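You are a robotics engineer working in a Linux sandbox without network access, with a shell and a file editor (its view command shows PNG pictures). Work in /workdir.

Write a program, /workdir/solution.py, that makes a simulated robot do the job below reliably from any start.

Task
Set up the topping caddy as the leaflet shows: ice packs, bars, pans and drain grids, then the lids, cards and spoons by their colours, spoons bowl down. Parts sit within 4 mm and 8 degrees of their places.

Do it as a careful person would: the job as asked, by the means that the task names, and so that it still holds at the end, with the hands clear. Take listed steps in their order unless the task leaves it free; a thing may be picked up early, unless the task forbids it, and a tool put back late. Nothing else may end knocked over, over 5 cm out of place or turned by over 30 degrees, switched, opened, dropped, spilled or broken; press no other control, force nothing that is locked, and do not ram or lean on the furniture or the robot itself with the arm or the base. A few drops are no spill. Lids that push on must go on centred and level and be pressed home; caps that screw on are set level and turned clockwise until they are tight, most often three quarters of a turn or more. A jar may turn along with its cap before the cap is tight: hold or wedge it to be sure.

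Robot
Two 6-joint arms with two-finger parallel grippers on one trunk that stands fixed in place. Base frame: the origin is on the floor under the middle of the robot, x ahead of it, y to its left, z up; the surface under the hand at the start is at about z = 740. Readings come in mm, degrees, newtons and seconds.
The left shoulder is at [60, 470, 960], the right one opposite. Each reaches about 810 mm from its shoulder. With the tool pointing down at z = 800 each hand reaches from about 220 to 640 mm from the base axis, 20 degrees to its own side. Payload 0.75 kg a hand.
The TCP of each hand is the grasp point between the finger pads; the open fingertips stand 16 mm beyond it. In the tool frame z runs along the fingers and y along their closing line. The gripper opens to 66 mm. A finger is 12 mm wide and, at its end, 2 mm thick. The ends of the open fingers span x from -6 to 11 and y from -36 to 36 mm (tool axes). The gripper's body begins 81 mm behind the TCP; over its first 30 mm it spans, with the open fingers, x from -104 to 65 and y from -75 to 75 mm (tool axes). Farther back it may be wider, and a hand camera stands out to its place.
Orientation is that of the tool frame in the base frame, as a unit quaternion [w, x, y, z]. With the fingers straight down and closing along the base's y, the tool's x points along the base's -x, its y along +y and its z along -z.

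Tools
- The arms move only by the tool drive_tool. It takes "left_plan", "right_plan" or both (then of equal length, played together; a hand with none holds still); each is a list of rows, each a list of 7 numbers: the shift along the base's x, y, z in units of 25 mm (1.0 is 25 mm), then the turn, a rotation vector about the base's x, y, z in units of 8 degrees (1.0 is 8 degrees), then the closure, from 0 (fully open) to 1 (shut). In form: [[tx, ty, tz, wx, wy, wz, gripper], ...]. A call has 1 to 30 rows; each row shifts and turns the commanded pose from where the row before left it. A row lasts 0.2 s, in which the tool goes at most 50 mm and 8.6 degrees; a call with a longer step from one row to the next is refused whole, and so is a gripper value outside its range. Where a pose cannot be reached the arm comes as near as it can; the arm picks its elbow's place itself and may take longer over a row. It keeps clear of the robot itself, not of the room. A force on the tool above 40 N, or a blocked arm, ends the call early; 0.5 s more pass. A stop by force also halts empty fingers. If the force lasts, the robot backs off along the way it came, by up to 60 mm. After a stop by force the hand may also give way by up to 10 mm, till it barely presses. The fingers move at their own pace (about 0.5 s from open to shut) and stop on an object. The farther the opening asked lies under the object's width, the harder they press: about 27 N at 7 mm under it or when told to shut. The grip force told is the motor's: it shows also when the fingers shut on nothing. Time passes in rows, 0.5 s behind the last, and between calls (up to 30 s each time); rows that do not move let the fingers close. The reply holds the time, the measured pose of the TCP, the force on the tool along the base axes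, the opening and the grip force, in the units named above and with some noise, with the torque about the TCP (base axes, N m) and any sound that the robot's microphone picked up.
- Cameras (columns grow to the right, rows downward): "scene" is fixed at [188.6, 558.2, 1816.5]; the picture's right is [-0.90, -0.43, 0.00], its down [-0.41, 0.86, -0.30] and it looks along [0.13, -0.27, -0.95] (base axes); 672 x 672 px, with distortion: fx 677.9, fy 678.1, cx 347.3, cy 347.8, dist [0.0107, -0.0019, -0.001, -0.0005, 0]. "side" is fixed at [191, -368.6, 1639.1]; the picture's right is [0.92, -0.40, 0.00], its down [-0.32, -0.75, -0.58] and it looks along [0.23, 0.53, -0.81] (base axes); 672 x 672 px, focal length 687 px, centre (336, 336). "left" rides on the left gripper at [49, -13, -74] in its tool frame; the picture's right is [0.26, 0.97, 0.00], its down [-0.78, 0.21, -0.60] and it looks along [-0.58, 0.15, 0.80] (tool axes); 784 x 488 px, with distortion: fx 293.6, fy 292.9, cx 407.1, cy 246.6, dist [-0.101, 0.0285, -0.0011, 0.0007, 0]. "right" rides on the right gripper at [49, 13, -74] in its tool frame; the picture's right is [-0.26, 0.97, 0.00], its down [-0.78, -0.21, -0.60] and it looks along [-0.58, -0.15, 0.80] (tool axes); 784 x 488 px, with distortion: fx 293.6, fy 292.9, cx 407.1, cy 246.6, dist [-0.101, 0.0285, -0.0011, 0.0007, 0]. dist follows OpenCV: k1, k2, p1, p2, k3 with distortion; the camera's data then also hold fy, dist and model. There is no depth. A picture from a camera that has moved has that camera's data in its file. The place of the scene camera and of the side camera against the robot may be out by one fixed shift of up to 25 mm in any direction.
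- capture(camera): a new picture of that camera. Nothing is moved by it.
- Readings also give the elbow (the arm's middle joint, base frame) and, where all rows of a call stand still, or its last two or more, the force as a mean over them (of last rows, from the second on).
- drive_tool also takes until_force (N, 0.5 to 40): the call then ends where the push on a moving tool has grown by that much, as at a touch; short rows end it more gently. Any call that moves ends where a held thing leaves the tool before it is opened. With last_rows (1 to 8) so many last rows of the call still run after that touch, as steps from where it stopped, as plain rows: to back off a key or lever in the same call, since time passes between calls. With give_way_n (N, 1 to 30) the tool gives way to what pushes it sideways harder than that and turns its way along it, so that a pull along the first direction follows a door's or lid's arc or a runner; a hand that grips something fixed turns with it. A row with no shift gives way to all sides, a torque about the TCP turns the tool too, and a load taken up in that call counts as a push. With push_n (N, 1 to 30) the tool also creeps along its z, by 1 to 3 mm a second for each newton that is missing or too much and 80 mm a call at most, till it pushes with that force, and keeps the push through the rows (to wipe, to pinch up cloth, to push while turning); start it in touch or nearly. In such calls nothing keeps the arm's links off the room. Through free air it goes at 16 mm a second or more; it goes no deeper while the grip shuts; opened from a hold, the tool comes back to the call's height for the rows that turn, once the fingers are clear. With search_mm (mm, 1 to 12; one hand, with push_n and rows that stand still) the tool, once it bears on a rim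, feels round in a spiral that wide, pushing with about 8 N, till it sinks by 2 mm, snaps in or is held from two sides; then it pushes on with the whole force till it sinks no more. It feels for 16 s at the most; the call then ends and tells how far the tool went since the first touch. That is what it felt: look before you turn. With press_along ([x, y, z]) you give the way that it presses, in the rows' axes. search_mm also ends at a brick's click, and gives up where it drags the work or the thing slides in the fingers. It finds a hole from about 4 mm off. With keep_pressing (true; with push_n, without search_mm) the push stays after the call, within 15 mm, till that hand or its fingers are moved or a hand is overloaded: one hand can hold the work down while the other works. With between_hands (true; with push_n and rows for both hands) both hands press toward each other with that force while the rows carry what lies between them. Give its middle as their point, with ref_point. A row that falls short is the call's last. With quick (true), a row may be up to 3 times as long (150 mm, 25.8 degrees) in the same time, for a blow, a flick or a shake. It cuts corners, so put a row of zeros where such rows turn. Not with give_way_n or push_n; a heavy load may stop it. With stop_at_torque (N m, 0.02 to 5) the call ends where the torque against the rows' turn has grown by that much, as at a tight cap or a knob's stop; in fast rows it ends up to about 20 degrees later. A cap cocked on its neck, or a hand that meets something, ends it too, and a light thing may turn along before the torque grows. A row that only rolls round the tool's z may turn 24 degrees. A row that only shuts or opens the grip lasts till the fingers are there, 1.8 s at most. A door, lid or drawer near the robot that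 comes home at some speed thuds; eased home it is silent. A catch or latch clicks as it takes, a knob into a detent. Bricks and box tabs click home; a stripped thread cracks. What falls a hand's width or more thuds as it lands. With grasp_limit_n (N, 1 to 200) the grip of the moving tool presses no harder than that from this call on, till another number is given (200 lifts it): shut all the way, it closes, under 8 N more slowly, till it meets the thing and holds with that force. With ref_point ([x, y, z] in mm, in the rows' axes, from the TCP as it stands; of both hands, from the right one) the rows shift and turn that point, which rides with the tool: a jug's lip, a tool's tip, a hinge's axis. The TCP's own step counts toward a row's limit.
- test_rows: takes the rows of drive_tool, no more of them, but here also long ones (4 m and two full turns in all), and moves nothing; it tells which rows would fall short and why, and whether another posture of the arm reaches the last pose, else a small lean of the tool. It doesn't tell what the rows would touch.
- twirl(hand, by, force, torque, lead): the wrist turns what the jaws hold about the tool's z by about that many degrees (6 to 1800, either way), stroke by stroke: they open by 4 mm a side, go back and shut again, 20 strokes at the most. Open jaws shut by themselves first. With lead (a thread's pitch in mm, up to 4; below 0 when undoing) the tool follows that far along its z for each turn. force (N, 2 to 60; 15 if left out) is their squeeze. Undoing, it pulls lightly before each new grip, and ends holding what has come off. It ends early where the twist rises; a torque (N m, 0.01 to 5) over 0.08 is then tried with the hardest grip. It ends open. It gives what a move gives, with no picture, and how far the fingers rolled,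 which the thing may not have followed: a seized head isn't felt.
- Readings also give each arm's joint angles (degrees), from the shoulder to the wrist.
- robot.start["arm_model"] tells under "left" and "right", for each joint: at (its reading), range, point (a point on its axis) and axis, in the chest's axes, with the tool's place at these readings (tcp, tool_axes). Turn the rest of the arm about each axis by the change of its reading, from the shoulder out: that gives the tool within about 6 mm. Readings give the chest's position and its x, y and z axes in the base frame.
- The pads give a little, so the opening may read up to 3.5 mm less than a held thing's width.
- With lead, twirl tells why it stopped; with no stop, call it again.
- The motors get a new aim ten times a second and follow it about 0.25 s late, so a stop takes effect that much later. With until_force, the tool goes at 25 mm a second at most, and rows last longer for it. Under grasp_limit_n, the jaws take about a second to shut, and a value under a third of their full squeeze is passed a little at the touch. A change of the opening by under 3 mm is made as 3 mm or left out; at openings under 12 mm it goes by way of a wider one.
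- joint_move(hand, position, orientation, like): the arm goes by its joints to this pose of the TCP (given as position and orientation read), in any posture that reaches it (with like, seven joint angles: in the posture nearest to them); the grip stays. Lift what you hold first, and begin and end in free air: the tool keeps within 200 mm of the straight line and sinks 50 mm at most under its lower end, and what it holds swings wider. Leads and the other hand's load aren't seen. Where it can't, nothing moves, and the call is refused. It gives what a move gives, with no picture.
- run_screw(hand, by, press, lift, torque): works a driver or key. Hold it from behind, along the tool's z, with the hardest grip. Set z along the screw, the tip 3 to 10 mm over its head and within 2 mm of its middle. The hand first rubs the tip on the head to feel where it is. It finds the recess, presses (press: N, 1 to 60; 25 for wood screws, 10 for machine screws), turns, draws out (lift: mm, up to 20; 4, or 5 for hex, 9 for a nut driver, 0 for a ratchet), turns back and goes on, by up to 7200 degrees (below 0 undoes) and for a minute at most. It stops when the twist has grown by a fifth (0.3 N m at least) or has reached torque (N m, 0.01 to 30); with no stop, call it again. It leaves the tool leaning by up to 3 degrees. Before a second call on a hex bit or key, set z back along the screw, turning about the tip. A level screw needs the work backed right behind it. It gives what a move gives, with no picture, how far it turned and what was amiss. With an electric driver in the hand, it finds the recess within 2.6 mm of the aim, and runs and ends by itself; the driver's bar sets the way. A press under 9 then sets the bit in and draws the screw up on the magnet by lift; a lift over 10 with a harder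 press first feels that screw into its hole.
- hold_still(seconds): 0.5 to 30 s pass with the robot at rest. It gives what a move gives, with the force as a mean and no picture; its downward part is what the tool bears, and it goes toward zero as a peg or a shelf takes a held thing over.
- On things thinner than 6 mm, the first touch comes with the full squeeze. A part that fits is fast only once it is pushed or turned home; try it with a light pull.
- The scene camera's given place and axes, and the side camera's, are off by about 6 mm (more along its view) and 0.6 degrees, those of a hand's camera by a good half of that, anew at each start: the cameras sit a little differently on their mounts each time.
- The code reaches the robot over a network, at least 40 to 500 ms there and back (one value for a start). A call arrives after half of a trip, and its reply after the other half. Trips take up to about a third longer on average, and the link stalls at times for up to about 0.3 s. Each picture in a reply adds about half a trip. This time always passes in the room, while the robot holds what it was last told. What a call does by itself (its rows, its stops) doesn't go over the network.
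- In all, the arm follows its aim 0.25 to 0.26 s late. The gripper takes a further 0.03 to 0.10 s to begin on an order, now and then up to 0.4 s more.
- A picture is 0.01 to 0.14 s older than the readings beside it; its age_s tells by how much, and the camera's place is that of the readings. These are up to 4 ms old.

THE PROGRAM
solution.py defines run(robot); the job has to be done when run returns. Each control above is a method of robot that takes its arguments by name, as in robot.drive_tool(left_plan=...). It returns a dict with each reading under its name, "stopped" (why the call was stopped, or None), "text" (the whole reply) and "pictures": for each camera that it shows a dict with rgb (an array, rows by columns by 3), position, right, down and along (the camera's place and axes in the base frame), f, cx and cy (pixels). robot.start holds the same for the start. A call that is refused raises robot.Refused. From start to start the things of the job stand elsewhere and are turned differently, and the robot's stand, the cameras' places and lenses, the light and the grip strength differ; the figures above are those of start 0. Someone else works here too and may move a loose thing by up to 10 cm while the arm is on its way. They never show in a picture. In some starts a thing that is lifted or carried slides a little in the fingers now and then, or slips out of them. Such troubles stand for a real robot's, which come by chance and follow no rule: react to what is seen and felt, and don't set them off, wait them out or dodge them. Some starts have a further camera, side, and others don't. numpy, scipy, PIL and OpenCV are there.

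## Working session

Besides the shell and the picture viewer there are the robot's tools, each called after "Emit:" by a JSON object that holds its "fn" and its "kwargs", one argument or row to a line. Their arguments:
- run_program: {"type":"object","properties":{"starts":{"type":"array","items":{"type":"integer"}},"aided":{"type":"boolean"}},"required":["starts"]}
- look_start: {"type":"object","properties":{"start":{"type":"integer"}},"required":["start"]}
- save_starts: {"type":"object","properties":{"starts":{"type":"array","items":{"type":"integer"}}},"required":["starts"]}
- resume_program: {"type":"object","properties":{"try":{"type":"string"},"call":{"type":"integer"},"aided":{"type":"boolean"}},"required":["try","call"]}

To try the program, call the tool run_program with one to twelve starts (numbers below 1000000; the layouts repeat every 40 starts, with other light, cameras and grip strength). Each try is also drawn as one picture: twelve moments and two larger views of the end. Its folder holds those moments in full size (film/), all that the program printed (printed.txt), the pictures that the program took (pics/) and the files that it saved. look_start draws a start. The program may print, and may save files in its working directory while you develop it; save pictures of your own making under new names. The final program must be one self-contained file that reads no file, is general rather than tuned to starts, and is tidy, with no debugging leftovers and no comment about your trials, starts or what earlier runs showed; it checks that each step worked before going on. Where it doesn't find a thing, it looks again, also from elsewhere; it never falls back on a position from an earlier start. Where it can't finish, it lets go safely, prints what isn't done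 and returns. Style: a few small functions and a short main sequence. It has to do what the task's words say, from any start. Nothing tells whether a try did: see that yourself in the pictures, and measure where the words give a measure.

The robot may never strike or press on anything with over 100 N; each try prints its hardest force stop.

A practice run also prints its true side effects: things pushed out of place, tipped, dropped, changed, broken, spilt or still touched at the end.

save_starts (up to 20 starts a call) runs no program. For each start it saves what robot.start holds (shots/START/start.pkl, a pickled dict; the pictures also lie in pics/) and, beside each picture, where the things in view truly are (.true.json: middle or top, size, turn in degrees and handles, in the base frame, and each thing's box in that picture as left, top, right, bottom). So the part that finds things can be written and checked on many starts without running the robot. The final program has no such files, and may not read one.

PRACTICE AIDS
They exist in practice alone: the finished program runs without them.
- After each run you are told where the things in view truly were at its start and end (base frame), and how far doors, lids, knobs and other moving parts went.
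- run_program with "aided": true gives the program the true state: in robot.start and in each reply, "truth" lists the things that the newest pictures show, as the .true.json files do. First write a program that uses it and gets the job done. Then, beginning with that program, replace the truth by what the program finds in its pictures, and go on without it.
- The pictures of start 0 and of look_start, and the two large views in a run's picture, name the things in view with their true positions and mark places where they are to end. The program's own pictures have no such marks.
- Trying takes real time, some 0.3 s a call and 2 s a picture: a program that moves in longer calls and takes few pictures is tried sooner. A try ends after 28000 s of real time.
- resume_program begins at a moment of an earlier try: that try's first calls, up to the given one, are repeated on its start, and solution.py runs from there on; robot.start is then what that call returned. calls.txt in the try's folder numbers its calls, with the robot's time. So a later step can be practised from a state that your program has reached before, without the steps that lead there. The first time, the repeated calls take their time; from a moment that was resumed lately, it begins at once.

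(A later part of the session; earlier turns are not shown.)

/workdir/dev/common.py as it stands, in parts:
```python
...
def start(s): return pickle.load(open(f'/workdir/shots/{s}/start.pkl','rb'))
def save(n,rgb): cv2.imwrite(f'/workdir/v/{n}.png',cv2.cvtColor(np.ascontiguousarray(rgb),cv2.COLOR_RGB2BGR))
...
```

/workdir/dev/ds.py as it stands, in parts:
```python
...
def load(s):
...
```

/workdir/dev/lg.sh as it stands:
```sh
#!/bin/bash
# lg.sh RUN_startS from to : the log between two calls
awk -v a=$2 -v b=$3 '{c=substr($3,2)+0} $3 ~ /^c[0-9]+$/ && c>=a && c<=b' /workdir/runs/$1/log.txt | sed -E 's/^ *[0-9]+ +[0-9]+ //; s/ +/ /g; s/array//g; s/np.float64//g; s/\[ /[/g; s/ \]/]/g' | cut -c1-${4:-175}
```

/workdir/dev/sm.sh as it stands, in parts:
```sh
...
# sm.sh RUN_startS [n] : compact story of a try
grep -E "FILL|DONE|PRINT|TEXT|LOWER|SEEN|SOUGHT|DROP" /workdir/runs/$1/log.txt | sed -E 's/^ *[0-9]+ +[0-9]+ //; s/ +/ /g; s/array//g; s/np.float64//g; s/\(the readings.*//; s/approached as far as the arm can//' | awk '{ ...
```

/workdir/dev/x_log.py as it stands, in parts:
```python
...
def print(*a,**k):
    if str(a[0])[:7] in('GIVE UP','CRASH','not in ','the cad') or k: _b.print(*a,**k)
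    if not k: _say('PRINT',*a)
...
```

Emit:
{"fn": "run_program", "kwargs": {
  "starts": [180,191,167,176,182,183,184,186,192,193],
  "aided": true
}}

```text
start 180: the program ran to its end; ended at 2307 s after 1055 calls; force stops 0; side effects: none; picture: runs/029_start180/film.png
truly, at the start (base frame, mm): topping caddy middle [529.0, 116.0, 775.0], turned 89.0 degrees; ice pack middle [568.0, -84.0, 754.0], turned -91.0 degrees; pan bar middle [426.0, -269.0, 756.0], turned -88.0 degrees; ice pack middle [572.0, -161.0, 754.0], turned -85.0 degrees; pan bar middle [427.0, -305.0, 756.0], turned -88.0 degrees; topping pan middle [408.0, 509.0, 769.0], turned -90.0 degrees; drain grid middle [414.0, -88.0, 758.0], turned -88.0 degrees; yellow pan lid middle [549.0, 415.0, 758.0], turned -90.0 degrees; cheese card middle [639.0, 327.0, 764.0], turned -90.0 degrees; yellow topping spoon middle [593.0, -259.0, 753.0], turned 92.0 degrees; topping pan middle [408.0, 415.0, 769.0], turned -90.0 degrees; drain grid middle [416.0, -154.0, 758.0], turned -88.0 degrees; green pan lid middle [549.0, 321.0, 758.0], turned -90.0 degrees; chives card middle [639.0, 503.0, 764.0], turned -90.0 degrees; green topping spoon middle [594.0, -297.0, 753.0], turned 92.0 degrees; topping pan middle [408.0, 321.0, 769.0], turned -90.0 degrees
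truly, at the end (base frame, mm): topping caddy middle [496.0, 131.0, 775.0], turned 88.0 degrees; ice pack middle [491.0, 79.0, 762.0], turned -92.0 degrees; pan bar middle [487.0, 93.0, 804.0], turned -92.0 degrees; ice pack middle [494.0, 180.0, 762.0], turned 87.0 degrees; pan bar middle [491.0, 169.0, 804.0], turned 88.0 degrees; topping pan middle [492.0, 206.0, 799.0], turned 87.0 degrees; drain grid middle [489.0, 56.0, 792.0], turned -92.0 degrees; yellow pan lid middle [486.0, 58.0, 831.0], turned -92.0 degrees; cheese card middle [582.0, 51.0, 772.0], turned -92.0 degrees; yellow topping spoon middle [410.0, 57.0, 814.0], turned 88.0 degrees; topping pan middle [489.0, 132.0, 799.0], turned 87.0 degrees; drain grid middle [489.0, 130.0, 792.0], turned -93.0 degrees; green pan lid middle [488.0, 132.0, 831.0], turned -93.0 degrees; chives card middle [585.0, 127.0, 772.0], turned 88.0 degrees; green topping spoon middle [412.0, 133.0, 814.0], turned 88.0 degrees; topping pan middle [487.0, 57.0, 799.0], turned -92.0 degrees
the caddy is set up
calls 1055 real 1431 s, in robot 1072 s, cpu 221 s rss 232

start 191: the program ran to its end; ended at 1858 s after 815 calls; force stops 0; side effects: none; picture: runs/029_start191/film.png
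truly, at the start (base frame, mm): topping caddy middle [557.0, 201.0, 775.0], turned -175.0 degrees; ice pack middle [617.0, 5.0, 754.0], turned -93.0 degrees; pan bar middle [467.0, -175.0, 756.0], turned -90.0 degrees; ice pack middle [617.0, -73.0, 754.0], turned -87.0 degrees; pan bar middle [490.0, -250.0, 746.0], turned -82.0 degrees; topping pan middle [458.0, 609.0, 769.0], turned -90.0 degrees; drain grid middle [485.0, 39.0, 760.0], turned 101.0 degrees; yellow pan lid middle [599.0, 515.0, 758.0], turned -90.0 degrees; cheese card middle [689.0, 427.0, 764.0], turned -90.0 degrees; yellow topping spoon middle [634.0, -171.0, 753.0], turned 90.0 degrees; topping pan middle [458.0, 515.0, 769.0], turned -90.0 degrees; drain grid middle [462.0, -59.0, 758.0], turned -90.0 degrees; green pan lid middle [599.0, 421.0, 758.0], turned -90.0 degrees; chives card middle [689.0, 603.0, 764.0], turned -90.0 degrees; green topping spoon middle [634.0, -209.0, 753.0], turned 90.0 degrees; topping pan middle [458.0, 421.0, 769.0], turned -90.0 degrees
truly, at the end (base frame, mm): topping caddy middle [558.0, 201.0, 775.0], turned -175.0 degrees; ice pack middle [609.0, 199.0, 762.0], turned -175.0 degrees; pan bar middle [597.0, 196.0, 804.0], turned -175.0 degrees; ice pack middle [508.0, 190.0, 762.0], turned -175.0 degrees; pan bar middle [520.0, 191.0, 804.0], turned 5.0 degrees; topping pan middle [482.0, 188.0, 799.0], turned -175.0 degrees; drain grid middle [635.0, 200.0, 792.0], turned -175.0 degrees; yellow pan lid middle [634.0, 200.0, 831.0], turned -175.0 degrees; cheese card middle [625.0, 296.0, 772.0], turned 5.0 degrees; yellow topping spoon middle [641.0, 124.0, 814.0], turned -175.0 degrees; topping pan middle [559.0, 196.0, 799.0], turned 6.0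 degrees; drain grid middle [561.0, 196.0, 792.0], turned 6.0 degrees; green pan lid middle [559.0, 195.0, 831.0], turned -174.0 degrees; chives card middle [549.0, 290.0, 772.0], turned -175.0 degrees; green topping spoon middle [567.0, 118.0, 814.0], turned -175.0 degrees; topping pan middle [634.0, 199.0, 799.0], turned 5.0 degrees
the caddy is set up
calls 815 real 1099 s, in robot 850 s, cpu 131 s rss 217

start 167: the program ran to its end; ended at 1860 s after 873 calls; force stops 0; side effects: none; picture: runs/029_start167/film.png
truly, at the start (base frame, mm): topping caddy middle [525.0, 111.0, 775.0], turned -91.0 degrees; ice pack middle [581.0, -97.0, 754.0], turned -96.0 degrees; pan bar middle [423.0, -271.0, 756.0], turned -93.0 degrees; ice pack middle [577.0, -175.0, 754.0], turned -90.0 degrees; pan bar middle [391.0, -347.0, 746.0], turned 87.0 degrees; topping pan middle [402.0, 502.0, 769.0], turned -90.0 degrees; drain grid middle [426.0, -89.0, 758.0], turned -93.0 degrees; yellow pan lid middle [543.0, 408.0, 758.0], turned -90.0 degrees; cheese card middle [633.0, 319.0, 764.0], turned -90.0 degrees; yellow topping spoon middle [590.0, -274.0, 753.0], turned 87.0 degrees; topping pan middle [402.0, 408.0, 769.0], turned -90.0 degrees; drain grid middle [423.0, -155.0, 758.0], turned -93.0 degrees; green pan lid middle [543.0, 314.0, 758.0], turned -90.0 degrees; chives card middle [633.0, 495.0, 764.0], turned -90.0 degrees; green topping spoon middle [589.0, -312.0, 753.0], turned 87.0 degrees; topping pan middle [402.0, 314.0, 769.0], turned -90.0 degrees
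truly, at the end (base frame, mm): topping caddy middle [525.0, 111.0, 775.0], turned -91.0 degrees; ice pack middle [533.0, 160.0, 762.0], turned 90.0 degrees; pan bar middle [533.0, 150.0, 804.0], turned 90.0 degrees; ice pack middle [533.0, 61.0, 762.0], turned 90.0 degrees; pan bar middle [532.0, 73.0, 804.0], turned 90.0 degrees; topping pan middle [534.0, 36.0, 799.0], turned 90.0 degrees; drain grid middle [533.0, 187.0, 792.0], turned -90.0 degrees; yellow pan lid middle [534.0, 188.0, 831.0], turned -90.0 degrees; cheese card middle [437.0, 189.0, 772.0], turned -90.0 degrees; yellow topping spoon middle [609.0, 185.0, 814.0], turned -90.0 degrees; topping pan middle [533.0, 111.0, 799.0], turned 90.0 degrees; drain grid middle [534.0, 111.0, 792.0], turned 91.0 degrees; green pan lid middle [532.0, 111.0, 831.0], turned -90.0 degrees; chives card middle [437.0, 112.0, 772.0], turned -91.0 degrees; green topping spoon middle [608.0, 109.0, 814.0], turned -90.0 degrees; topping pan middle [534.0, 189.0, 799.0], turned -90.0 degrees
the caddy is set up
calls 873 real 1108 s, in robot 853 s, cpu 140 s rss 332

start 176: the program ran to its end; ended at 1969 s after 855 calls; force stops 0; side effects: none; picture: runs/029_start176/film.png
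truly, at the start (base frame, mm): topping caddy middle [507.0, 117.0, 775.0], turned -101.0 degrees; ice pack middle [566.0, -99.0, 754.0], turned -91.0 degrees; pan bar middle [421.0, -283.0, 756.0], turned -88.0 degrees; ice pack middle [568.0, -177.0, 754.0], turned -85.0 degrees; pan bar middle [422.0, -319.0, 756.0], turned -88.0 degrees; topping pan middle [408.0, 509.0, 769.0], turned -90.0 degrees; drain grid middle [411.0, -102.0, 758.0], turned -88.0 degrees; yellow pan lid middle [549.0, 415.0, 758.0], turned -90.0 degrees; cheese card middle [639.0, 327.0, 764.0], turned -90.0 degrees; yellow topping spoon middle [588.0, -275.0, 753.0], turned 92.0 degrees; topping pan middle [408.0, 415.0, 769.0], turned -90.0 degrees; drain grid middle [413.0, -168.0, 758.0], turned -88.0 degrees; green pan lid middle [549.0, 321.0, 758.0], turned -90.0 degrees; chives card middle [639.0, 503.0, 764.0], turned -90.0 degrees; green topping spoon middle [589.0, -313.0, 753.0], turned 92.0 degrees; topping pan middle [408.0, 321.0, 769.0], turned -90.0 degrees
truly, at the end (base frame, mm): topping caddy middle [507.0, 117.0, 775.0], turned -101.0 degrees; ice pack middle [524.0, 163.0, 762.0], turned -101.0 degrees; pan bar middle [521.0, 153.0, 804.0], turned -100.0 degrees; pan bar middle [507.0, 78.0, 804.0], turned 79.0 degrees; topping pan middle [501.0, 41.0, 799.0], turned 80.0 degrees; yellow pan lid middle [528.0, 187.0, 831.0], turned -101.0 degrees; cheese card middle [434.0, 209.0, 772.0], turned -100.0 degrees; yellow topping spoon middle [605.0, 177.0, 814.0], turned -96.0 degrees; topping pan middle [515.0, 115.0, 799.0], turned 80.0 degrees; drain grid middle [514.0, 115.0, 792.0], turned -100.0 degrees; green pan lid middle [515.0, 114.0, 831.0], turned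 -100.0 degrees; chives card middle [420.0, 134.0, 772.0], turned -100.0 degrees; green topping spoon middle [589.0, 100.0, 814.0], turned -100.0 degrees; topping pan middle [528.0, 188.0, 799.0], turned -100.0 degrees; drain grid middle [501.0, 43.0, 792.0], turned 79.0 degrees; red pan lid middle [500.0, 42.0, 831.0], turned -100.0 degrees
the caddy is set up
calls 855 real 1210 s, in robot 964 s, cpu 130 s rss 212

start 182: the program ran to its end; ended at 1892 s after 809 calls; force stops 0; side effects: none; picture: runs/029_start182/film.png
truly, at the start (base frame, mm): topping caddy middle [427.0, 158.0, 775.0], turned -90.0 degrees; ice pack middle [563.0, -49.0, 754.0], turned 89.0 degrees; pan bar middle [364.0, -225.0, 756.0], turned -91.0 degrees; ice pack middle [516.0, -126.0, 754.0], turned -88.0 degrees; pan bar middle [363.0, -261.0, 756.0], turned -91.0 degrees; topping pan middle [352.0, 559.0, 769.0], turned -91.0 degrees; drain grid middle [362.0, -43.0, 758.0], turned -91.0 degrees; yellow pan lid middle [491.0, 462.0, 758.0], turned -91.0 degrees; cheese card middle [579.0, 372.0, 764.0], turned -91.0 degrees; yellow topping spoon middle [532.0, -224.0, 753.0], turned 89.0 degrees; topping pan middle [350.0, 465.0, 769.0], turned -91.0 degrees; drain grid middle [361.0, -109.0, 758.0], turned -91.0 degrees; green pan lid middle [489.0, 368.0, 758.0], turned -91.0 degrees; chives card middle [583.0, 547.0, 764.0], turned -91.0 degrees; green topping spoon middle [531.0, -262.0, 753.0], turned 89.0 degrees; topping pan middle [348.0, 371.0, 769.0], turned -91.0 degrees
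truly, at the end (base frame, mm): topping caddy middle [427.0, 158.0, 775.0], turned -90.0 degrees; ice pack middle [434.0, 210.0, 762.0], turned 90.0 degrees; pan bar middle [435.0, 196.0, 804.0], turned 90.0 degrees; ice pack middle [434.0, 109.0, 762.0], turned -89.0 degrees; pan bar middle [435.0, 120.0, 804.0], turned -90.0 degrees; topping pan middle [433.0, 83.0, 799.0], turned 91.0 degrees; drain grid middle [431.0, 232.0, 792.0], turned -89.0 degrees; yellow pan lid middle [433.0, 232.0, 831.0], turned -89.0 degrees; cheese card middle [338.0, 235.0, 772.0], turned -89.0 degrees; yellow topping spoon middle [511.0, 233.0, 814.0], turned -90.0 degrees; topping pan middle [434.0, 159.0, 799.0], turned 91.0 degrees; drain grid middle [434.0, 159.0, 792.0], turned -89.0 degrees; green pan lid middle [435.0, 159.0, 831.0], turned -89.0 degrees; chives card middle [338.0, 159.0, 772.0], turned 90.0 degrees; green topping spoon middle [511.0, 157.0, 814.0], turned -90.0 degrees; topping pan middle [432.0, 232.0, 799.0], turned -90.0 degrees
the caddy is set up
calls 809 real 1157 s, in robot 888 s, cpu 146 s rss 237

start 183: the program ran to its end; ended at 1876 s after 871 calls; force stops 0; side effects: none; picture: runs/029_start183/film.png
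truly, at the start (base frame, mm): topping caddy middle [467.0, 188.0, 775.0], turned -92.0 degrees; ice pack middle [564.0, 2.0, 754.0], turned -87.0 degrees; pan bar middle [367.0, -175.0, 756.0], turned -90.0 degrees; ice pack middle [517.0, -73.0, 754.0], turned -87.0 degrees; pan bar middle [367.0, -211.0, 756.0], turned -90.0 degrees; topping pan middle [346.0, 599.0, 769.0], turned -89.0 degrees; drain grid middle [362.0, 7.0, 758.0], turned -90.0 degrees; yellow pan lid middle [488.0, 507.0, 758.0], turned -89.0 degrees; cheese card middle [579.0, 420.0, 764.0], turned -89.0 degrees; yellow topping spoon middle [535.0, -171.0, 753.0], turned 90.0 degrees; topping pan middle [347.0, 505.0, 769.0], turned -89.0 degrees; drain grid middle [362.0, -59.0, 758.0], turned -90.0 degrees; green pan lid middle [489.0, 413.0, 758.0], turned -89.0 degrees; chives card middle [577.0, 596.0, 764.0], turned -89.0 degrees; green topping spoon middle [535.0, -209.0, 753.0], turned 90.0 degrees; topping pan middle [348.0, 411.0, 769.0], turned -89.0 degrees
truly, at the end (base frame, mm): topping caddy middle [467.0, 188.0, 775.0], turned -92.0 degrees; ice pack middle [477.0, 237.0, 762.0], turned 88.0 degrees; pan bar middle [476.0, 226.0, 804.0], turned 88.0 degrees; ice pack middle [476.0, 138.0, 762.0], turned 89.0 degrees; pan bar middle [474.0, 150.0, 804.0], turned 88.0 degrees; topping pan middle [474.0, 112.0, 799.0], turned 88.0 degrees; drain grid middle [479.0, 263.0, 792.0], turned -91.0 degrees; yellow pan lid middle [477.0, 264.0, 831.0], turned -91.0 degrees; cheese card middle [380.0, 267.0, 772.0], turned -92.0 degrees; yellow topping spoon middle [555.0, 260.0, 814.0], turned -91.0 degrees; topping pan middle [475.0, 187.0, 799.0], turned 89.0 degrees; drain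 grid middle [474.0, 187.0, 792.0], turned -92.0 degrees; green pan lid middle [475.0, 187.0, 831.0], turned -92.0 degrees; chives card middle [378.0, 191.0, 772.0], turned 89.0 degrees; green topping spoon middle [551.0, 184.0, 814.0], turned -91.0 degrees; topping pan middle [478.0, 264.0, 799.0], turned -91.0 degrees
the caddy is set up
calls 871 real 1157 s, in robot 916 s, cpu 132 s rss 220

start 184: the program ran to its end; ended at 2355 s after 899 calls; force stops 0; side effects: none; picture: runs/029_start184/film.png
truly, at the start (base frame, mm): topping caddy middle [418.0, 212.0, 775.0], turned -75.0 degrees; ice pack middle [525.0, -18.0, 754.0], turned -95.0 degrees; pan bar middle [370.0, -193.0, 756.0], turned -92.0 degrees; ice pack middle [523.0, -96.0, 754.0], turned -89.0 degrees; pan bar middle [369.0, -229.0, 756.0], turned -92.0 degrees; topping pan middle [358.0, 609.0, 769.0], turned -90.0 degrees; drain grid middle [370.0, -11.0, 758.0], turned -92.0 degrees; yellow pan lid middle [499.0, 515.0, 758.0], turned -90.0 degrees; cheese card middle [589.0, 427.0, 764.0], turned -90.0 degrees; yellow topping spoon middle [537.0, -194.0, 753.0], turned 88.0 degrees; topping pan middle [358.0, 515.0, 769.0], turned -90.0 degrees; drain grid middle [368.0, -77.0, 758.0], turned -92.0 degrees; green pan lid middle [499.0, 421.0, 758.0], turned -90.0 degrees; chives card middle [589.0, 603.0, 764.0], turned -90.0 degrees; green topping spoon middle [536.0, -232.0, 753.0], turned 88.0 degrees; topping pan middle [358.0, 421.0, 769.0], turned -90.0 degrees
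truly, at the end (base frame, mm): topping caddy middle [418.0, 212.0, 775.0], turned -75.0 degrees; ice pack middle [414.0, 261.0, 762.0], turned -75.0 degrees; pan bar middle [416.0, 251.0, 804.0], turned 105.0 degrees; ice pack middle [439.0, 166.0, 762.0], turned -74.0 degrees; pan bar middle [435.0, 177.0, 804.0], turned 106.0 degrees; topping pan middle [444.0, 141.0, 799.0], turned 106.0 degrees; drain grid middle [406.0, 287.0, 792.0], turned -74.0 degrees; yellow pan lid middle [406.0, 288.0, 831.0], turned -75.0 degrees; cheese card middle [312.0, 262.0, 772.0], turned -75.0 degrees; yellow topping spoon middle [481.0, 306.0, 814.0], turned -75.0 degrees; topping pan middle [426.0, 213.0, 799.0], turned 106.0 degrees; drain grid middle [426.0, 212.0, 792.0], turned -74.0 degrees; green pan lid middle [425.0, 213.0, 831.0], turned -74.0 degrees; chives card middle [332.0, 189.0, 772.0], turned 105.0 degrees; green topping spoon middle [499.0, 232.0, 814.0], turned -76.0 degrees; topping pan middle [405.0, 287.0, 799.0], turned -75.0 degrees
the caddy is set up
calls 899 real 1328 s, in robot 1059 s, cpu 164 s rss 215

start 186: the program ran to its end; ended at 2285 s after 1038 calls; force stops 0; side effects: none; picture: runs/029_start186/film.png
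truly, at the start (base frame, mm): topping caddy middle [466.0, 206.0, 775.0], turned -97.0 degrees; ice pack middle [516.0, 4.0, 754.0], turned -94.0 degrees; pan bar middle [361.0, -173.0, 756.0], turned -91.0 degrees; ice pack middle [514.0, -74.0, 754.0], turned -88.0 degrees; pan bar middle [360.0, -209.0, 756.0], turned -91.0 degrees; topping pan middle [358.0, 609.0, 769.0], turned -90.0 degrees; drain grid middle [361.0, 9.0, 758.0], turned -91.0 degrees; yellow pan lid middle [499.0, 515.0, 758.0], turned -90.0 degrees; cheese card middle [589.0, 427.0, 764.0], turned -90.0 degrees; yellow topping spoon middle [529.0, -173.0, 753.0], turned 89.0 degrees; topping pan middle [358.0, 515.0, 769.0], turned -90.0 degrees; drain grid middle [359.0, -57.0, 758.0], turned -91.0 degrees; green pan lid middle [499.0, 421.0, 758.0], turned -90.0 degrees; chives card middle [589.0, 603.0, 764.0], turned -90.0 degrees; green topping spoon middle [528.0, -211.0, 753.0], turned 89.0 degrees; topping pan middle [358.0, 421.0, 769.0], turned -90.0 degrees
truly, at the end (base frame, mm): topping caddy middle [465.0, 205.0, 775.0], turned -97.0 degrees; ice pack middle [478.0, 254.0, 762.0], turned 80.0 degrees; pan bar middle [476.0, 242.0, 804.0], turned 83.0 degrees; ice pack middle [466.0, 155.0, 762.0], turned -98.0 degrees; pan bar middle [468.0, 167.0, 804.0], turned 82.0 degrees; topping pan middle [464.0, 129.0, 799.0], turned 82.0 degrees; drain grid middle [483.0, 278.0, 792.0], turned -98.0 degrees; yellow pan lid middle [484.0, 279.0, 831.0], turned -98.0 degrees; cheese card middle [387.0, 293.0, 772.0], turned 83.0 degrees; yellow topping spoon middle [558.0, 269.0, 814.0], turned -97.0 degrees; topping pan middle [472.0, 204.0, 799.0], turned 83.0 degrees; drain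 grid middle [472.0, 203.0, 792.0], turned -98.0 degrees; green pan lid middle [473.0, 203.0, 831.0], turned -97.0 degrees; chives card middle [377.0, 216.0, 772.0], turned 83.0 degrees; green topping spoon middle [548.0, 193.0, 814.0], turned -98.0 degrees; topping pan middle [483.0, 279.0, 799.0], turned -98.0 degrees
the caddy is set up
calls 1038 real 1404 s, in robot 1120 s, cpu 175 s rss 1160

start 192: the program ran to its end; ended at 1882 s after 856 calls; force stops 0; side effects: none; picture: runs/029_start192/film.png
truly, at the start (base frame, mm): topping caddy middle [473.0, 181.0, 775.0], turned -87.0 degrees; ice pack middle [570.0, -60.0, 754.0], turned -92.0 degrees; pan bar middle [368.0, -222.0, 756.0], turned -92.0 degrees; ice pack middle [521.0, -124.0, 754.0], turned -89.0 degrees; pan bar middle [367.0, -258.0, 756.0], turned -92.0 degrees; topping pan middle [358.0, 559.0, 769.0], turned -90.0 degrees; drain grid middle [439.0, -9.0, 760.0], turned 102.0 degrees; yellow pan lid middle [499.0, 465.0, 758.0], turned -90.0 degrees; cheese card middle [589.0, 377.0, 764.0], turned -90.0 degrees; yellow topping spoon middle [535.0, -223.0, 753.0], turned 88.0 degrees; topping pan middle [358.0, 465.0, 769.0], turned -90.0 degrees; drain grid middle [366.0, -105.0, 758.0], turned -92.0 degrees; green pan lid middle [499.0, 371.0, 758.0], turned -90.0 degrees; chives card middle [589.0, 553.0, 764.0], turned -90.0 degrees; green topping spoon middle [534.0, -261.0, 753.0], turned 88.0 degrees; topping pan middle [358.0, 371.0, 769.0], turned -90.0 degrees
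truly, at the end (base frame, mm): topping caddy middle [473.0, 181.0, 775.0], turned -87.0 degrees; ice pack middle [480.0, 230.0, 762.0], turned 93.0 degrees; pan bar middle [479.0, 219.0, 804.0], turned -87.0 degrees; ice pack middle [485.0, 131.0, 762.0], turned 93.0 degrees; pan bar middle [483.0, 144.0, 804.0], turned -87.0 degrees; topping pan middle [485.0, 106.0, 799.0], turned 93.0 degrees; drain grid middle [478.0, 259.0, 792.0], turned 93.0 degrees; yellow pan lid middle [477.0, 258.0, 831.0], turned -87.0 degrees; cheese card middle [380.0, 253.0, 772.0], turned -87.0 degrees; yellow topping spoon middle [554.0, 260.0, 814.0], turned -87.0 degrees; topping pan middle [482.0, 181.0, 799.0], turned 93.0 degrees; drain grid middle [481.0, 179.0, 792.0], turned -87.0 degrees; green pan lid middle [481.0, 181.0, 831.0], turned -87.0 degrees; chives card middle [384.0, 178.0, 772.0], turned 93.0 degrees; green topping spoon middle [558.0, 184.0, 814.0], turned -87.0 degrees; topping pan middle [478.0, 259.0, 799.0], turned -87.0 degrees
the caddy is set up
calls 856 real 1136 s, in robot 879 s, cpu 141 s rss 222

start 193: the program ran to its end; ended at 1778 s after 830 calls; force stops 0; side effects: none; picture: runs/029_start193/film.png
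truly, at the start (base frame, mm): topping caddy middle [485.0, 106.0, 775.0], turned -102.0 degrees; ice pack middle [567.0, -89.0, 754.0], turned -93.0 degrees; pan bar middle [418.0, -269.0, 756.0], turned -90.0 degrees; ice pack middle [567.0, -167.0, 754.0], turned -87.0 degrees; pan bar middle [418.0, -305.0, 756.0], turned -90.0 degrees; topping pan middle [408.0, 509.0, 769.0], turned -90.0 degrees; drain grid middle [412.0, -87.0, 758.0], turned -90.0 degrees; yellow pan lid middle [549.0, 415.0, 758.0], turned -90.0 degrees; cheese card middle [639.0, 327.0, 764.0], turned -90.0 degrees; yellow topping spoon middle [585.0, -265.0, 753.0], turned 90.0 degrees; topping pan middle [408.0, 415.0, 769.0], turned -90.0 degrees; drain grid middle [412.0, -153.0, 758.0], turned -90.0 degrees; green pan lid middle [549.0, 321.0, 758.0], turned -90.0 degrees; chives card middle [639.0, 503.0, 764.0], turned -90.0 degrees; green topping spoon middle [585.0, -303.0, 753.0], turned 90.0 degrees; topping pan middle [408.0, 321.0, 769.0], turned -90.0 degrees
truly, at the end (base frame, mm): topping caddy middle [485.0, 108.0, 775.0], turned -102.0 degrees; ice pack middle [502.0, 155.0, 762.0], turned 77.0 degrees; pan bar middle [500.0, 144.0, 804.0], turned -102.0 degrees; ice pack middle [483.0, 59.0, 762.0], turned 78.0 degrees; pan bar middle [484.0, 70.0, 804.0], turned 78.0 degrees; topping pan middle [477.0, 32.0, 799.0], turned 77.0 degrees; drain grid middle [508.0, 179.0, 792.0], turned -103.0 degrees; yellow pan lid middle [510.0, 179.0, 831.0], turned -103.0 degrees; cheese card middle [414.0, 201.0, 772.0], turned -102.0 degrees; yellow topping spoon middle [582.0, 162.0, 814.0], turned -102.0 degrees; topping pan middle [493.0, 106.0, 799.0], turned 78.0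 degrees; drain grid middle [492.0, 106.0, 792.0], turned -103.0 degrees; green pan lid middle [493.0, 107.0, 831.0], turned -102.0 degrees; chives card middle [398.0, 126.0, 772.0], turned -102.0 degrees; green topping spoon middle [567.0, 89.0, 814.0], turned -101.0 degrees; topping pan middle [509.0, 179.0, 799.0], turned -103.0 degrees
the caddy is set up
calls 830 real 1081 s, in robot 834 s, cpu 129 s rss 213
```

```bash
cd /workdir; ls runs/029_start180 | head -20; for s in 180 191 167 176 182 183 184 186 192 193; do echo == $s; grep -E "PRINT|TEXT" runs/029_start$s/log.txt | sed -E 's/^ *[0-9]+ +[0-9]+ //; s/ +/ /g' | cut -c1-110 | head -14; done
```

```text
calls.txt
film
film.png
fits.pkl
log.txt
moves.pkl
pics
printed.txt
solution.py
== 180
c82 PRINT the blue ice pack is not where it was
c195 TEXT stopped in row 6 (right hand): the held thing left the tool; the commanded pose is now the measured 
c195 PRINT the bar slipped out of the right hand
c222 TEXT stopped in row 9 (right hand): the held thing left the tool; the commanded pose is now the measured 
c222 PRINT the bar slipped out of the right hand
c337 PRINT the bar does not sit right
c390 PRINT the pan does not sit right
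c469 PRINT the drain grid did not go in
c471 PRINT the drain grid has slid in the fingers
c707 PRINT the yellow card did not go in
c776 PRINT the red card did not go in
c785 PRINT the red card did not go in
c787 PRINT the red card has slid in the fingers
c873 PRINT the fingers met something at the green spoon
== 191
c260 PRINT the bar did not go in
c718 PRINT the green spoon does not sit right
c815 PRINT the caddy is set up
== 167
c368 PRINT the drain grid does not sit right
c467 PRINT the drain grid does not sit right
c543 PRINT the green lid does not sit right
c873 PRINT the caddy is set up
== 176
c472 PRINT the yellow lid does not sit right
c542 PRINT the yellow card did not go in
c550 PRINT the yellow card did not go in
c558 PRINT the yellow card did not go in
c566 PRINT the yellow card did not go in
c576 PRINT the yellow card did not go in
c610 PRINT the green card did not go in
c645 PRINT the red card did not go in
c691 PRINT the yellow spoon has slid in the fingers
c710 PRINT the yellow spoon does not sit right
c855 PRINT the caddy is set up
== 182
c246 PRINT the fingers did not get a good hold of the bar
c254 PRINT the bar is not where it was
c455 PRINT the drain grid did not go in
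c570 PRINT the yellow card did not go in
c809 PRINT the caddy is set up
== 183
c282 PRINT the pan does not sit right
c436 PRINT the yellow lid did not go in
c629 PRINT the yellow spoon does not sit right
c698 PRINT the green spoon does not sit right
c724 PRINT the green spoon does not sit right
c794 PRINT the red spoon does not sit right
c837 PRINT the yellow spoon does not sit right
c871 PRINT the caddy is set up
== 184
c408 PRINT the drain grid did not go in
c416 PRINT the drain grid did not go in
c424 PRINT the drain grid did not go in
c432 PRINT the drain grid did not go in
c440 PRINT the drain grid did not go in
c463 PRINT the drain grid is not where it was
c575 PRINT the red lid has slid in the fingers
c661 PRINT the red card did not go in
c771 PRINT the green spoon does not sit right
c865 PRINT the yellow spoon does not sit right
c899 PRINT the caddy is set up
== 186
c287 PRINT the pan does not sit right
c313 PRINT the pan does not sit right
c421 PRINT the drain grid does not sit right
c543 PRINT the yellow card did not go in
c553 PRINT the yellow card did not go in
c578 TEXT left hand out of reach, approached as far as the arm can: row 3 (row 3: joint 2 at its end (1 is at 
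c578 PRINT the left arm did not get through: out of reach
c580 PRINT the left arm is held up
c605 PRINT the yellow card did not go in
c614 PRINT the yellow card did not go in
c621 PRINT the yellow card did not go in
c630 PRINT the yellow card did not go in
c639 PRINT the yellow card did not go in
c646 PRINT the yellow card did not go in
== 192
c461 PRINT the yellow lid did not go in
c470 PRINT the yellow lid did not go in
c574 PRINT the yellow card did not go in
c690 PRINT the yellow spoon does not sit right
c806 PRINT the red spoon does not sit right
c856 PRINT the caddy is set up
== 193
c337 PRINT the pan does not sit right
c568 PRINT the yellow card did not go in
c576 PRINT the yellow card did not go in
c584 PRINT the yellow card did not go in
c618 PRINT the green card did not go in
c830 PRINT the caddy is set up
```

View /workdir/runs/029_start180/film.png

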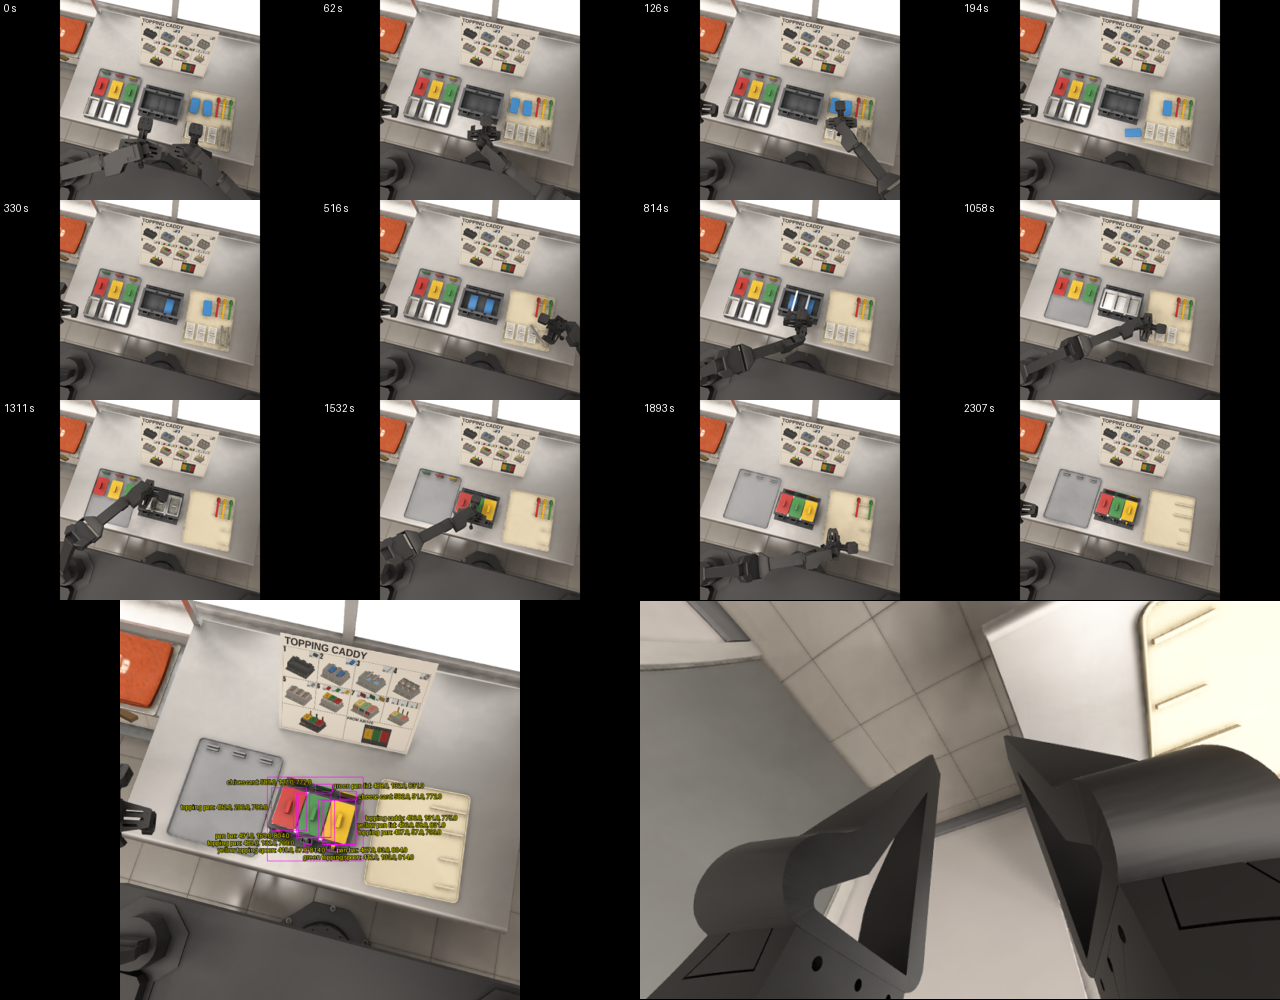

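```bash
cd /workdir; ls shots | wc -l; for s in 186 184; do echo == $s; grep -E "PRINT|TEXT" runs/029_start$s/log.txt | sed -E 's/^ *[0-9]+ +[0-9]+ //; s/ +/ /g' | cut -c1-110 | tail -14; done;  grep -E "PRINT|TEXT" runs/029_start180/log.txt | tail -4
```

```text
40
== 186
c605 PRINT the yellow card did not go in
c614 PRINT the yellow card did not go in
c621 PRINT the yellow card did not go in
c630 PRINT the yellow card did not go in
c639 PRINT the yellow card did not go in
c646 PRINT the yellow card did not go in
c648 PRINT the yellow card has slid in the fingers
c656 PRINT the yellow card did not go in
c658 PRINT the yellow card has slid in the fingers
c668 PRINT the yellow card did not go in
c687 PRINT the yellow card is not where it was
c862 PRINT the yellow spoon does not sit right
c988 PRINT the red lid does not sit right
c1038 PRINT the caddy is set up
== 184
c408 PRINT the drain grid did not go in
c416 PRINT the drain grid did not go in
c424 PRINT the drain grid did not go in
c432 PRINT the drain grid did not go in
c440 PRINT the drain grid did not go in
c463 PRINT the drain grid is not where it was
c575 PRINT the red lid has slid in the fingers
c661 PRINT the red card did not go in
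c771 PRINT the green spoon does not sit right
c865 PRINT the yellow spoon does not sit right
c899 PRINT the caddy is set up
1236 1950 c873  PRINT the fingers met something at the green spoon
1291 2051 c921  PRINT the green spoon does not sit right
1368 2202 c997  PRINT the yellow lid does not sit right
1431 2307 c1055  PRINT the caddy is set up
```

```bash
cd /workdir; python - <<'E'
import glob,json,numpy as np,cv2,pickle
from PIL import Image
ds=sorted(glob.glob('shots/*'),key=lambda d:int(d.split('/')[1]))
print(len(ds))
tiles=[]
for d in ds[:40]:
    s=pickle.load(open(d+'/start.pkl','rb')); p=s['pictures']['scene']
    R=np.array([p['right'],p['down'],p['along']]); t=[x for f in glob.glob(d+'/pics/*scene*.true.json') for x in json.load(open(f))] if 0 else None
    im=p['rgb']; tiles.append(cv2.resize(im[20:330,180:600],(256,189),interpolation=cv2.INTER_AREA))
Image.fromarray(np.vstack([np.hstack(tiles[i:i+5]) for i in range(0,40,5)])).save('v/leaf.png')
E
```

```text
40
```

```bash
cd /workdir; bash dev/lg.sh 029_start186 533 668 160 | grep -E "LOWER|PLAN|go_on|settle|PRINT|caddy pic|card pic" | awk '!/card pic/ || NR%1==0' | cut -c1-150 | head -75
```

```text
c533 fit#420 yellow card pic [533] sup 0.98 n 43 [0.7 0.2 -0. -0.2 0.2 -0.]
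c533 fit#421 yellow card pic [533] sup 0.95 n 42 [0.9 0.1 -0.5 -0.2 0.1 -0.1]
c533 -> ('PLAN', 'seat', 'left', (0.5), ([384.9, 298.4, 753.1, 0.2, 0.2, 83.1]), 'hold', ([-5. , 0.1, 39.8, -179.7, 0. , -7.4]))
c535 fit#422 yellow card pic [535] sup 0.95 n 42 [0.8 -0. 0. 0.5 0. 0.4]
c535 fit#423 yellow card pic [535] sup 0.95 n 44 [0.5 -0.1 -0.2 1.3 0.4 0.3]
c535 fit#424 caddy pic [535] sup 0.86 n 115 [-0. 0.5 0.5 -0.1 -0.2 0.1]
c536 L settle [384.5 290.8 817.9] d 14 miss [0.3 -1.2 0.1] [0.1 0.4 0.1] q [-30 20 113 -1 49 60] gap 1.9 F [1 -1 1]
c537 L go_on 6 miss [0.4 -0.7 0.3] [0. 0.4 0.1] q [-29.2 20.7 112.9 -1.5 48.5 60.3] F [1 -1 1]
c538 L go_on 4 miss [0.1 -0.5 -0.1] [-0. 0.5 0.1] q [-29.1 21.2 113.2 -1.5 47.7 60.5] F [1 -1 3]
c539 L go_on 6 miss [0.6 2.6 0.8] [0.3 0.2 -0.] q [-28.9 21.7 113.6 -0.8 46.7 60.3] F [0 0 5]
c540 L go_on 6 miss [0.4 -0.3 2.5] [-0.1 0.2 -0.3] q [-29.1 22.2 113.7 -1.1 45.9 60.4] F [-1 -2 9]
c541 L go_on 6 miss [0.4 -3.5 3.9] [-0.3 -0.1 -0.5] q [-29.5 23. 113.7 -1.1 44.8 60.2] F [-3 0 16]
c542 fit#425 yellow card pic [542] sup 0.22 n 23 [0.5 0.1 -0. 0.1 -0.2 -0.]
c542 fit#426 yellow card pic [542] sup 0.97 n 34 [-0.3 0.1 -2.4 0.5 14.5 -0.5]
c542 -> ('LOWER', 'yellow card', np.False_, (12.0), 'true', (([1.3, 0.3, 6.]), 'yaw', 0.0, 'tilt', 17))
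c543 PRINT the yellow card did not go in
c543 -> ('PLAN', 'seat', 'left', (0.8), ([385.2, 298.3, 752.4, -0.1, 0.2, 83.2]), 'hold', ([-2.3, 0.3, 37.9, 178.3, -0.3, -15.1]))
c545 fit#427 yellow card pic [545] sup 0.91 n 53 [0.5 -0.1 0.1 -0.1 1.2 0.4]
c545 fit#428 yellow card pic [545] sup 0.94 n 53 [-0.5 -0.1 0.7 -0.2 4.9 0.1]
c545 fit#429 caddy pic [545] sup 0.81 n 192 [0.6 -0. 0.6 -0. -0. -0.]
c546 L settle [385.1 292.7 816.4] d 10 miss [-0.2 0.6 0.4] [0.1 0.4 -0.1] q [-21 18 118 -22 42 84] gap 1.9 F [2 0 2]
c547 L go_on 6 miss [0.8 -0. -0.3] [0.1 0.5 -0.2] q [-21.1 18.5 117.9 -22.9 41.1 84.6] F [1 0 2]
c548 L go_on 4 miss [0.4 -1.3 0.2] [0. 0.5 -0.3] q [-21.1 19. 118.1 -23.2 40.5 85.] F [1 0 2]
c549 L go_on 6 miss [0.9 -1.2 1.6] [-0.3 0.3 -0.] q [-20.9 19.5 118.4 -24. 39.5 85.6] F [1 0 7]
c550 L go_on 6 miss [1.5 0.3 3.7] [-0.4 0.3 0.3] q [-20.6 20. 118.6 -24.4 38.9 86.1] F [-1 3 13]
c551 L go_on 6 miss [2.3 3. 5.2] [-0.5 0.4 0.3] q [-20.1 20.7 118.7 -24.9 38.2 87.1] F [-6 8 24]
c552 fit#430 yellow card pic [552] sup 0.45 n 22 [0.5 0. 0.1 -0. -1. -0.1]
c552 fit#431 yellow card pic [552] sup 0.57 n 23 [1.5 0.2 -1.8 0.4 -11.5 -0.3]
c552 fit#432 yellow card pic [552] sup 0.38 n 45 [9.6 0.1 -0.5 1.7 3.2 1.5]
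c552 fit#433 yellow card pic [552] sup 0.66 n 32 [-3.3 0.8 -3.1 -0.7 5.4 3.2]
c552 fit#434 yellow card pic [552] sup 0.74 n 34 [-0. 0.6 -1.7 -0.7 3.2 2.1]
c552 fit#435 yellow card pic [552] sup 0.95 n 20 [0.2 0.5 -1.4 0.6 -1.7 0.5]
c552 fit#436 yellow card pic [552] sup 0.66 n 41 [0. 0.1 -1.3 1.5 -6.3 -1.6]
c552 fit#437 yellow card pic [552] sup 0.43 n 61 [4.7 0.2 0.2 -2.5 -0.1 -0.5]
c552 fit#438 yellow card pic [552] sup 0.42 n 60 [3.7 0. -0.4 -2.6 0.9 0.1]
c552 fit#439 yellow card pic [552] sup 0.42 n 43 [2.3 -0.6 2. -1.5 7.5 2.9]
c552 fit#440 yellow card pic [552] sup 0.76 n 33 [-2.6 -0.2 0.7 -2. 2.9 1.4]
c552 -> ('LOWER', 'yellow card', np.False_, (42.2), 'true', (([-1. , 2.1, 6.]), 'yaw', 0.0, 'tilt', 17))
c553 PRINT the yellow card did not go in
c553 -> ('PLAN', 'hand over', 'left', (22.2), ([467.5, -61.9, 948.2, 77. , 84.1, 103.1]), 'hold', ([9.1, -0.5, 30.1, -142.7, 0.6, 107.]))
c557 fit#441 yellow card pic [557] sup 0.74 n 38 [-0.1 -0.5 0.2 -0.2 -0.4 -0.4]
c557 fit#442 yellow card pic [557] sup 0.82 n 38 [0.6 -0.4 3. -0.4 3.2 -0.]
c559 fit#443 yellow card pic [559] sup 0.88 n 73 [-0.6 0.3 -0. 2.3 -0.2 -0.4]
c560 R settle [489.3 -103.5 925.5] d 23 miss [-0.5 -0.4 0.6] [-0.1 -0.2 0.3] q [21 56 81 113 96 -41] gap 13.9 F [0 -1 -3]
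c561 R go_on 6 miss [0.6 0.5 0.2] [-0.2 -0.1 0.3] q [21.4 55.5 80.5 113.3 95.2 -40.5] F [-1 0 -3]
c562 R go_on 5 miss [0.1 1.2 -0.9] [-0.2 -0.1 0.2] q [21.9 55.4 80.2 113.6 94.7 -40.2] F [0 0 -4]
c563 R go_on 12 miss [1.3 -0.5 0.5] [-0.2 -0.3 0.4] q [22.9 55.2 79.1 114.3 93.7 -39.5] F [0 0 -3]
c567 fit#444 yellow card pic [567] sup 0.77 n 56 [0.4 -0.2 0. -0.2 -0.5 -0.3]
c567 fit#445 yellow card pic [567] sup 0.76 n 55 [1.9 -0.1 0.2 -0.1 -3.2 -0.5]
c567 fit#446 yellow card pic [567] sup 0.17 n 18 [1.4 -0.6 -1. -0. 0.3 -0.4]
c567 fit#447 yellow card pic [567] sup 0.52 n 27 [-0.1 0.6 1.1 0.7 2.4 -2.5]
c567 fit#448 yellow card pic [567] sup 0.69 n 49 [8.8 0.2 0.9 0.3 10.2 -1.]
c567 fit#449 yellow card pic [567] sup 0.77 n 56 [3.9 0.2 -1.3 0.2 9. -0.4]
c567 fit#450 yellow card pic [567] sup 0.75 n 59 [2.5 -0.2 -0.3 -0.4 -1. 0.]
c567 fit#451 yellow card pic [567] sup 0.72 n 60 [-0.1 -0.7 -0.2 -1. -9. 0.5]
c567 fit#452 yellow card pic [567] sup 0.48 n 65 [-4.9 0.1 -1. -0.5 -6. -0.6]
c567 fit#453 yellow card pic [567] sup 0.32 n 81 [-0.5 1.3 2.2 0.5 -0.1 -1.7]
c567 fit#454 yellow card pic [567] sup 0.30 n 84 [0.4 0.9 1.5 -0.6 0.6 -1.9]
c567 -> ('PLAN', 'hand over', 'right', (8.8), ([380.6, -112.6, 814.2, -19. , 45.6, 94.6]), 'hold', ([-31.2, 0.2, 9.2, 0.3, 70.9, 0.2]))
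c572 fit#455 yellow card pic [572] sup 0.59 n 56 [0.3 -0.4 -0.1 1.2 0. -0.]
c572 fit#456 yellow card pic [572] sup 0.70 n 53 [3.9 -0.3 1.2 1.4 -8.2 -0.3]
c572 fit#457 yellow card pic [572] sup 0.45 n 31 [2.9 1.5 2.9 1.9 0.2 -0.1]
c572 fit#458 yellow card pic [572] sup 0.54 n 26 [-0.2 0.4 1.1 2.5 2.7 -2.9]
c572 fit#459 yellow card pic [572] sup 0.81 n 42 [5.1 0. 0.9 2.1 8.7 -1.3]
c572 fit#460 yellow card pic [572] sup 0.88 n 48 [4.3 -0. 1.1 2. 0.6 -0.9]
c572 fit#461 yellow card pic [572] sup 0.69 n 54 [4.2 -0.5 2.5 1.2 -6.9 0.2]
c572 fit#462 yellow card pic [572] sup 0.65 n 54 [-1.9 -1.4 -2.7 0.2 -10.6 2.6]
c572 fit#463 yellow card pic [572] sup 0.32 n 77 [-0.1 -0.2 -0. 1.3 -0.3 -0.3]
c572 fit#464 yellow card pic [572] sup 0.31 n 81 [-0.3 0. 0.3 1. -0.5 -0.]
c572 fit#465 yellow card pic [572] sup 0.31 n 84 [-0.3 0.1 0.6 0.9 -1.1 0.7]
c574 fit#466 yellow card pic [574] sup 0.54 n 67 [-1.3 -0.3 -1.2 0.9 -0.5 -0.3]
c575 L settle [388.9 -63.8 863.7] d 20 miss [4.5 -4.3 22.7] [-1.7 -1.4 0.5] q [-48 67 16 -35 88 33] gap 14.1 F [-1 1 4]
c576 L go_on 6 miss [-1.6 -0.7 23.2] [-2.8 -2.3 -0.3] q [-48.5 65.8 18.6 -34.8 84.7 34.8] F [-3 4 4]
c577 L go_on 5 miss [-0.6 -0. 7.] [-2.6 -2.1 -0.5] q [-48.5 66.4 21.4 -35.1 82.1 36.4] F [-8 9 6]
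c578 L go_on 12 miss [-1.3 3.9 -0.3] [-1.9 -1.5 -0.7] q [-48.8 67.5 22.4 -35.1 81. 36.9] F [-10 11 6]
```

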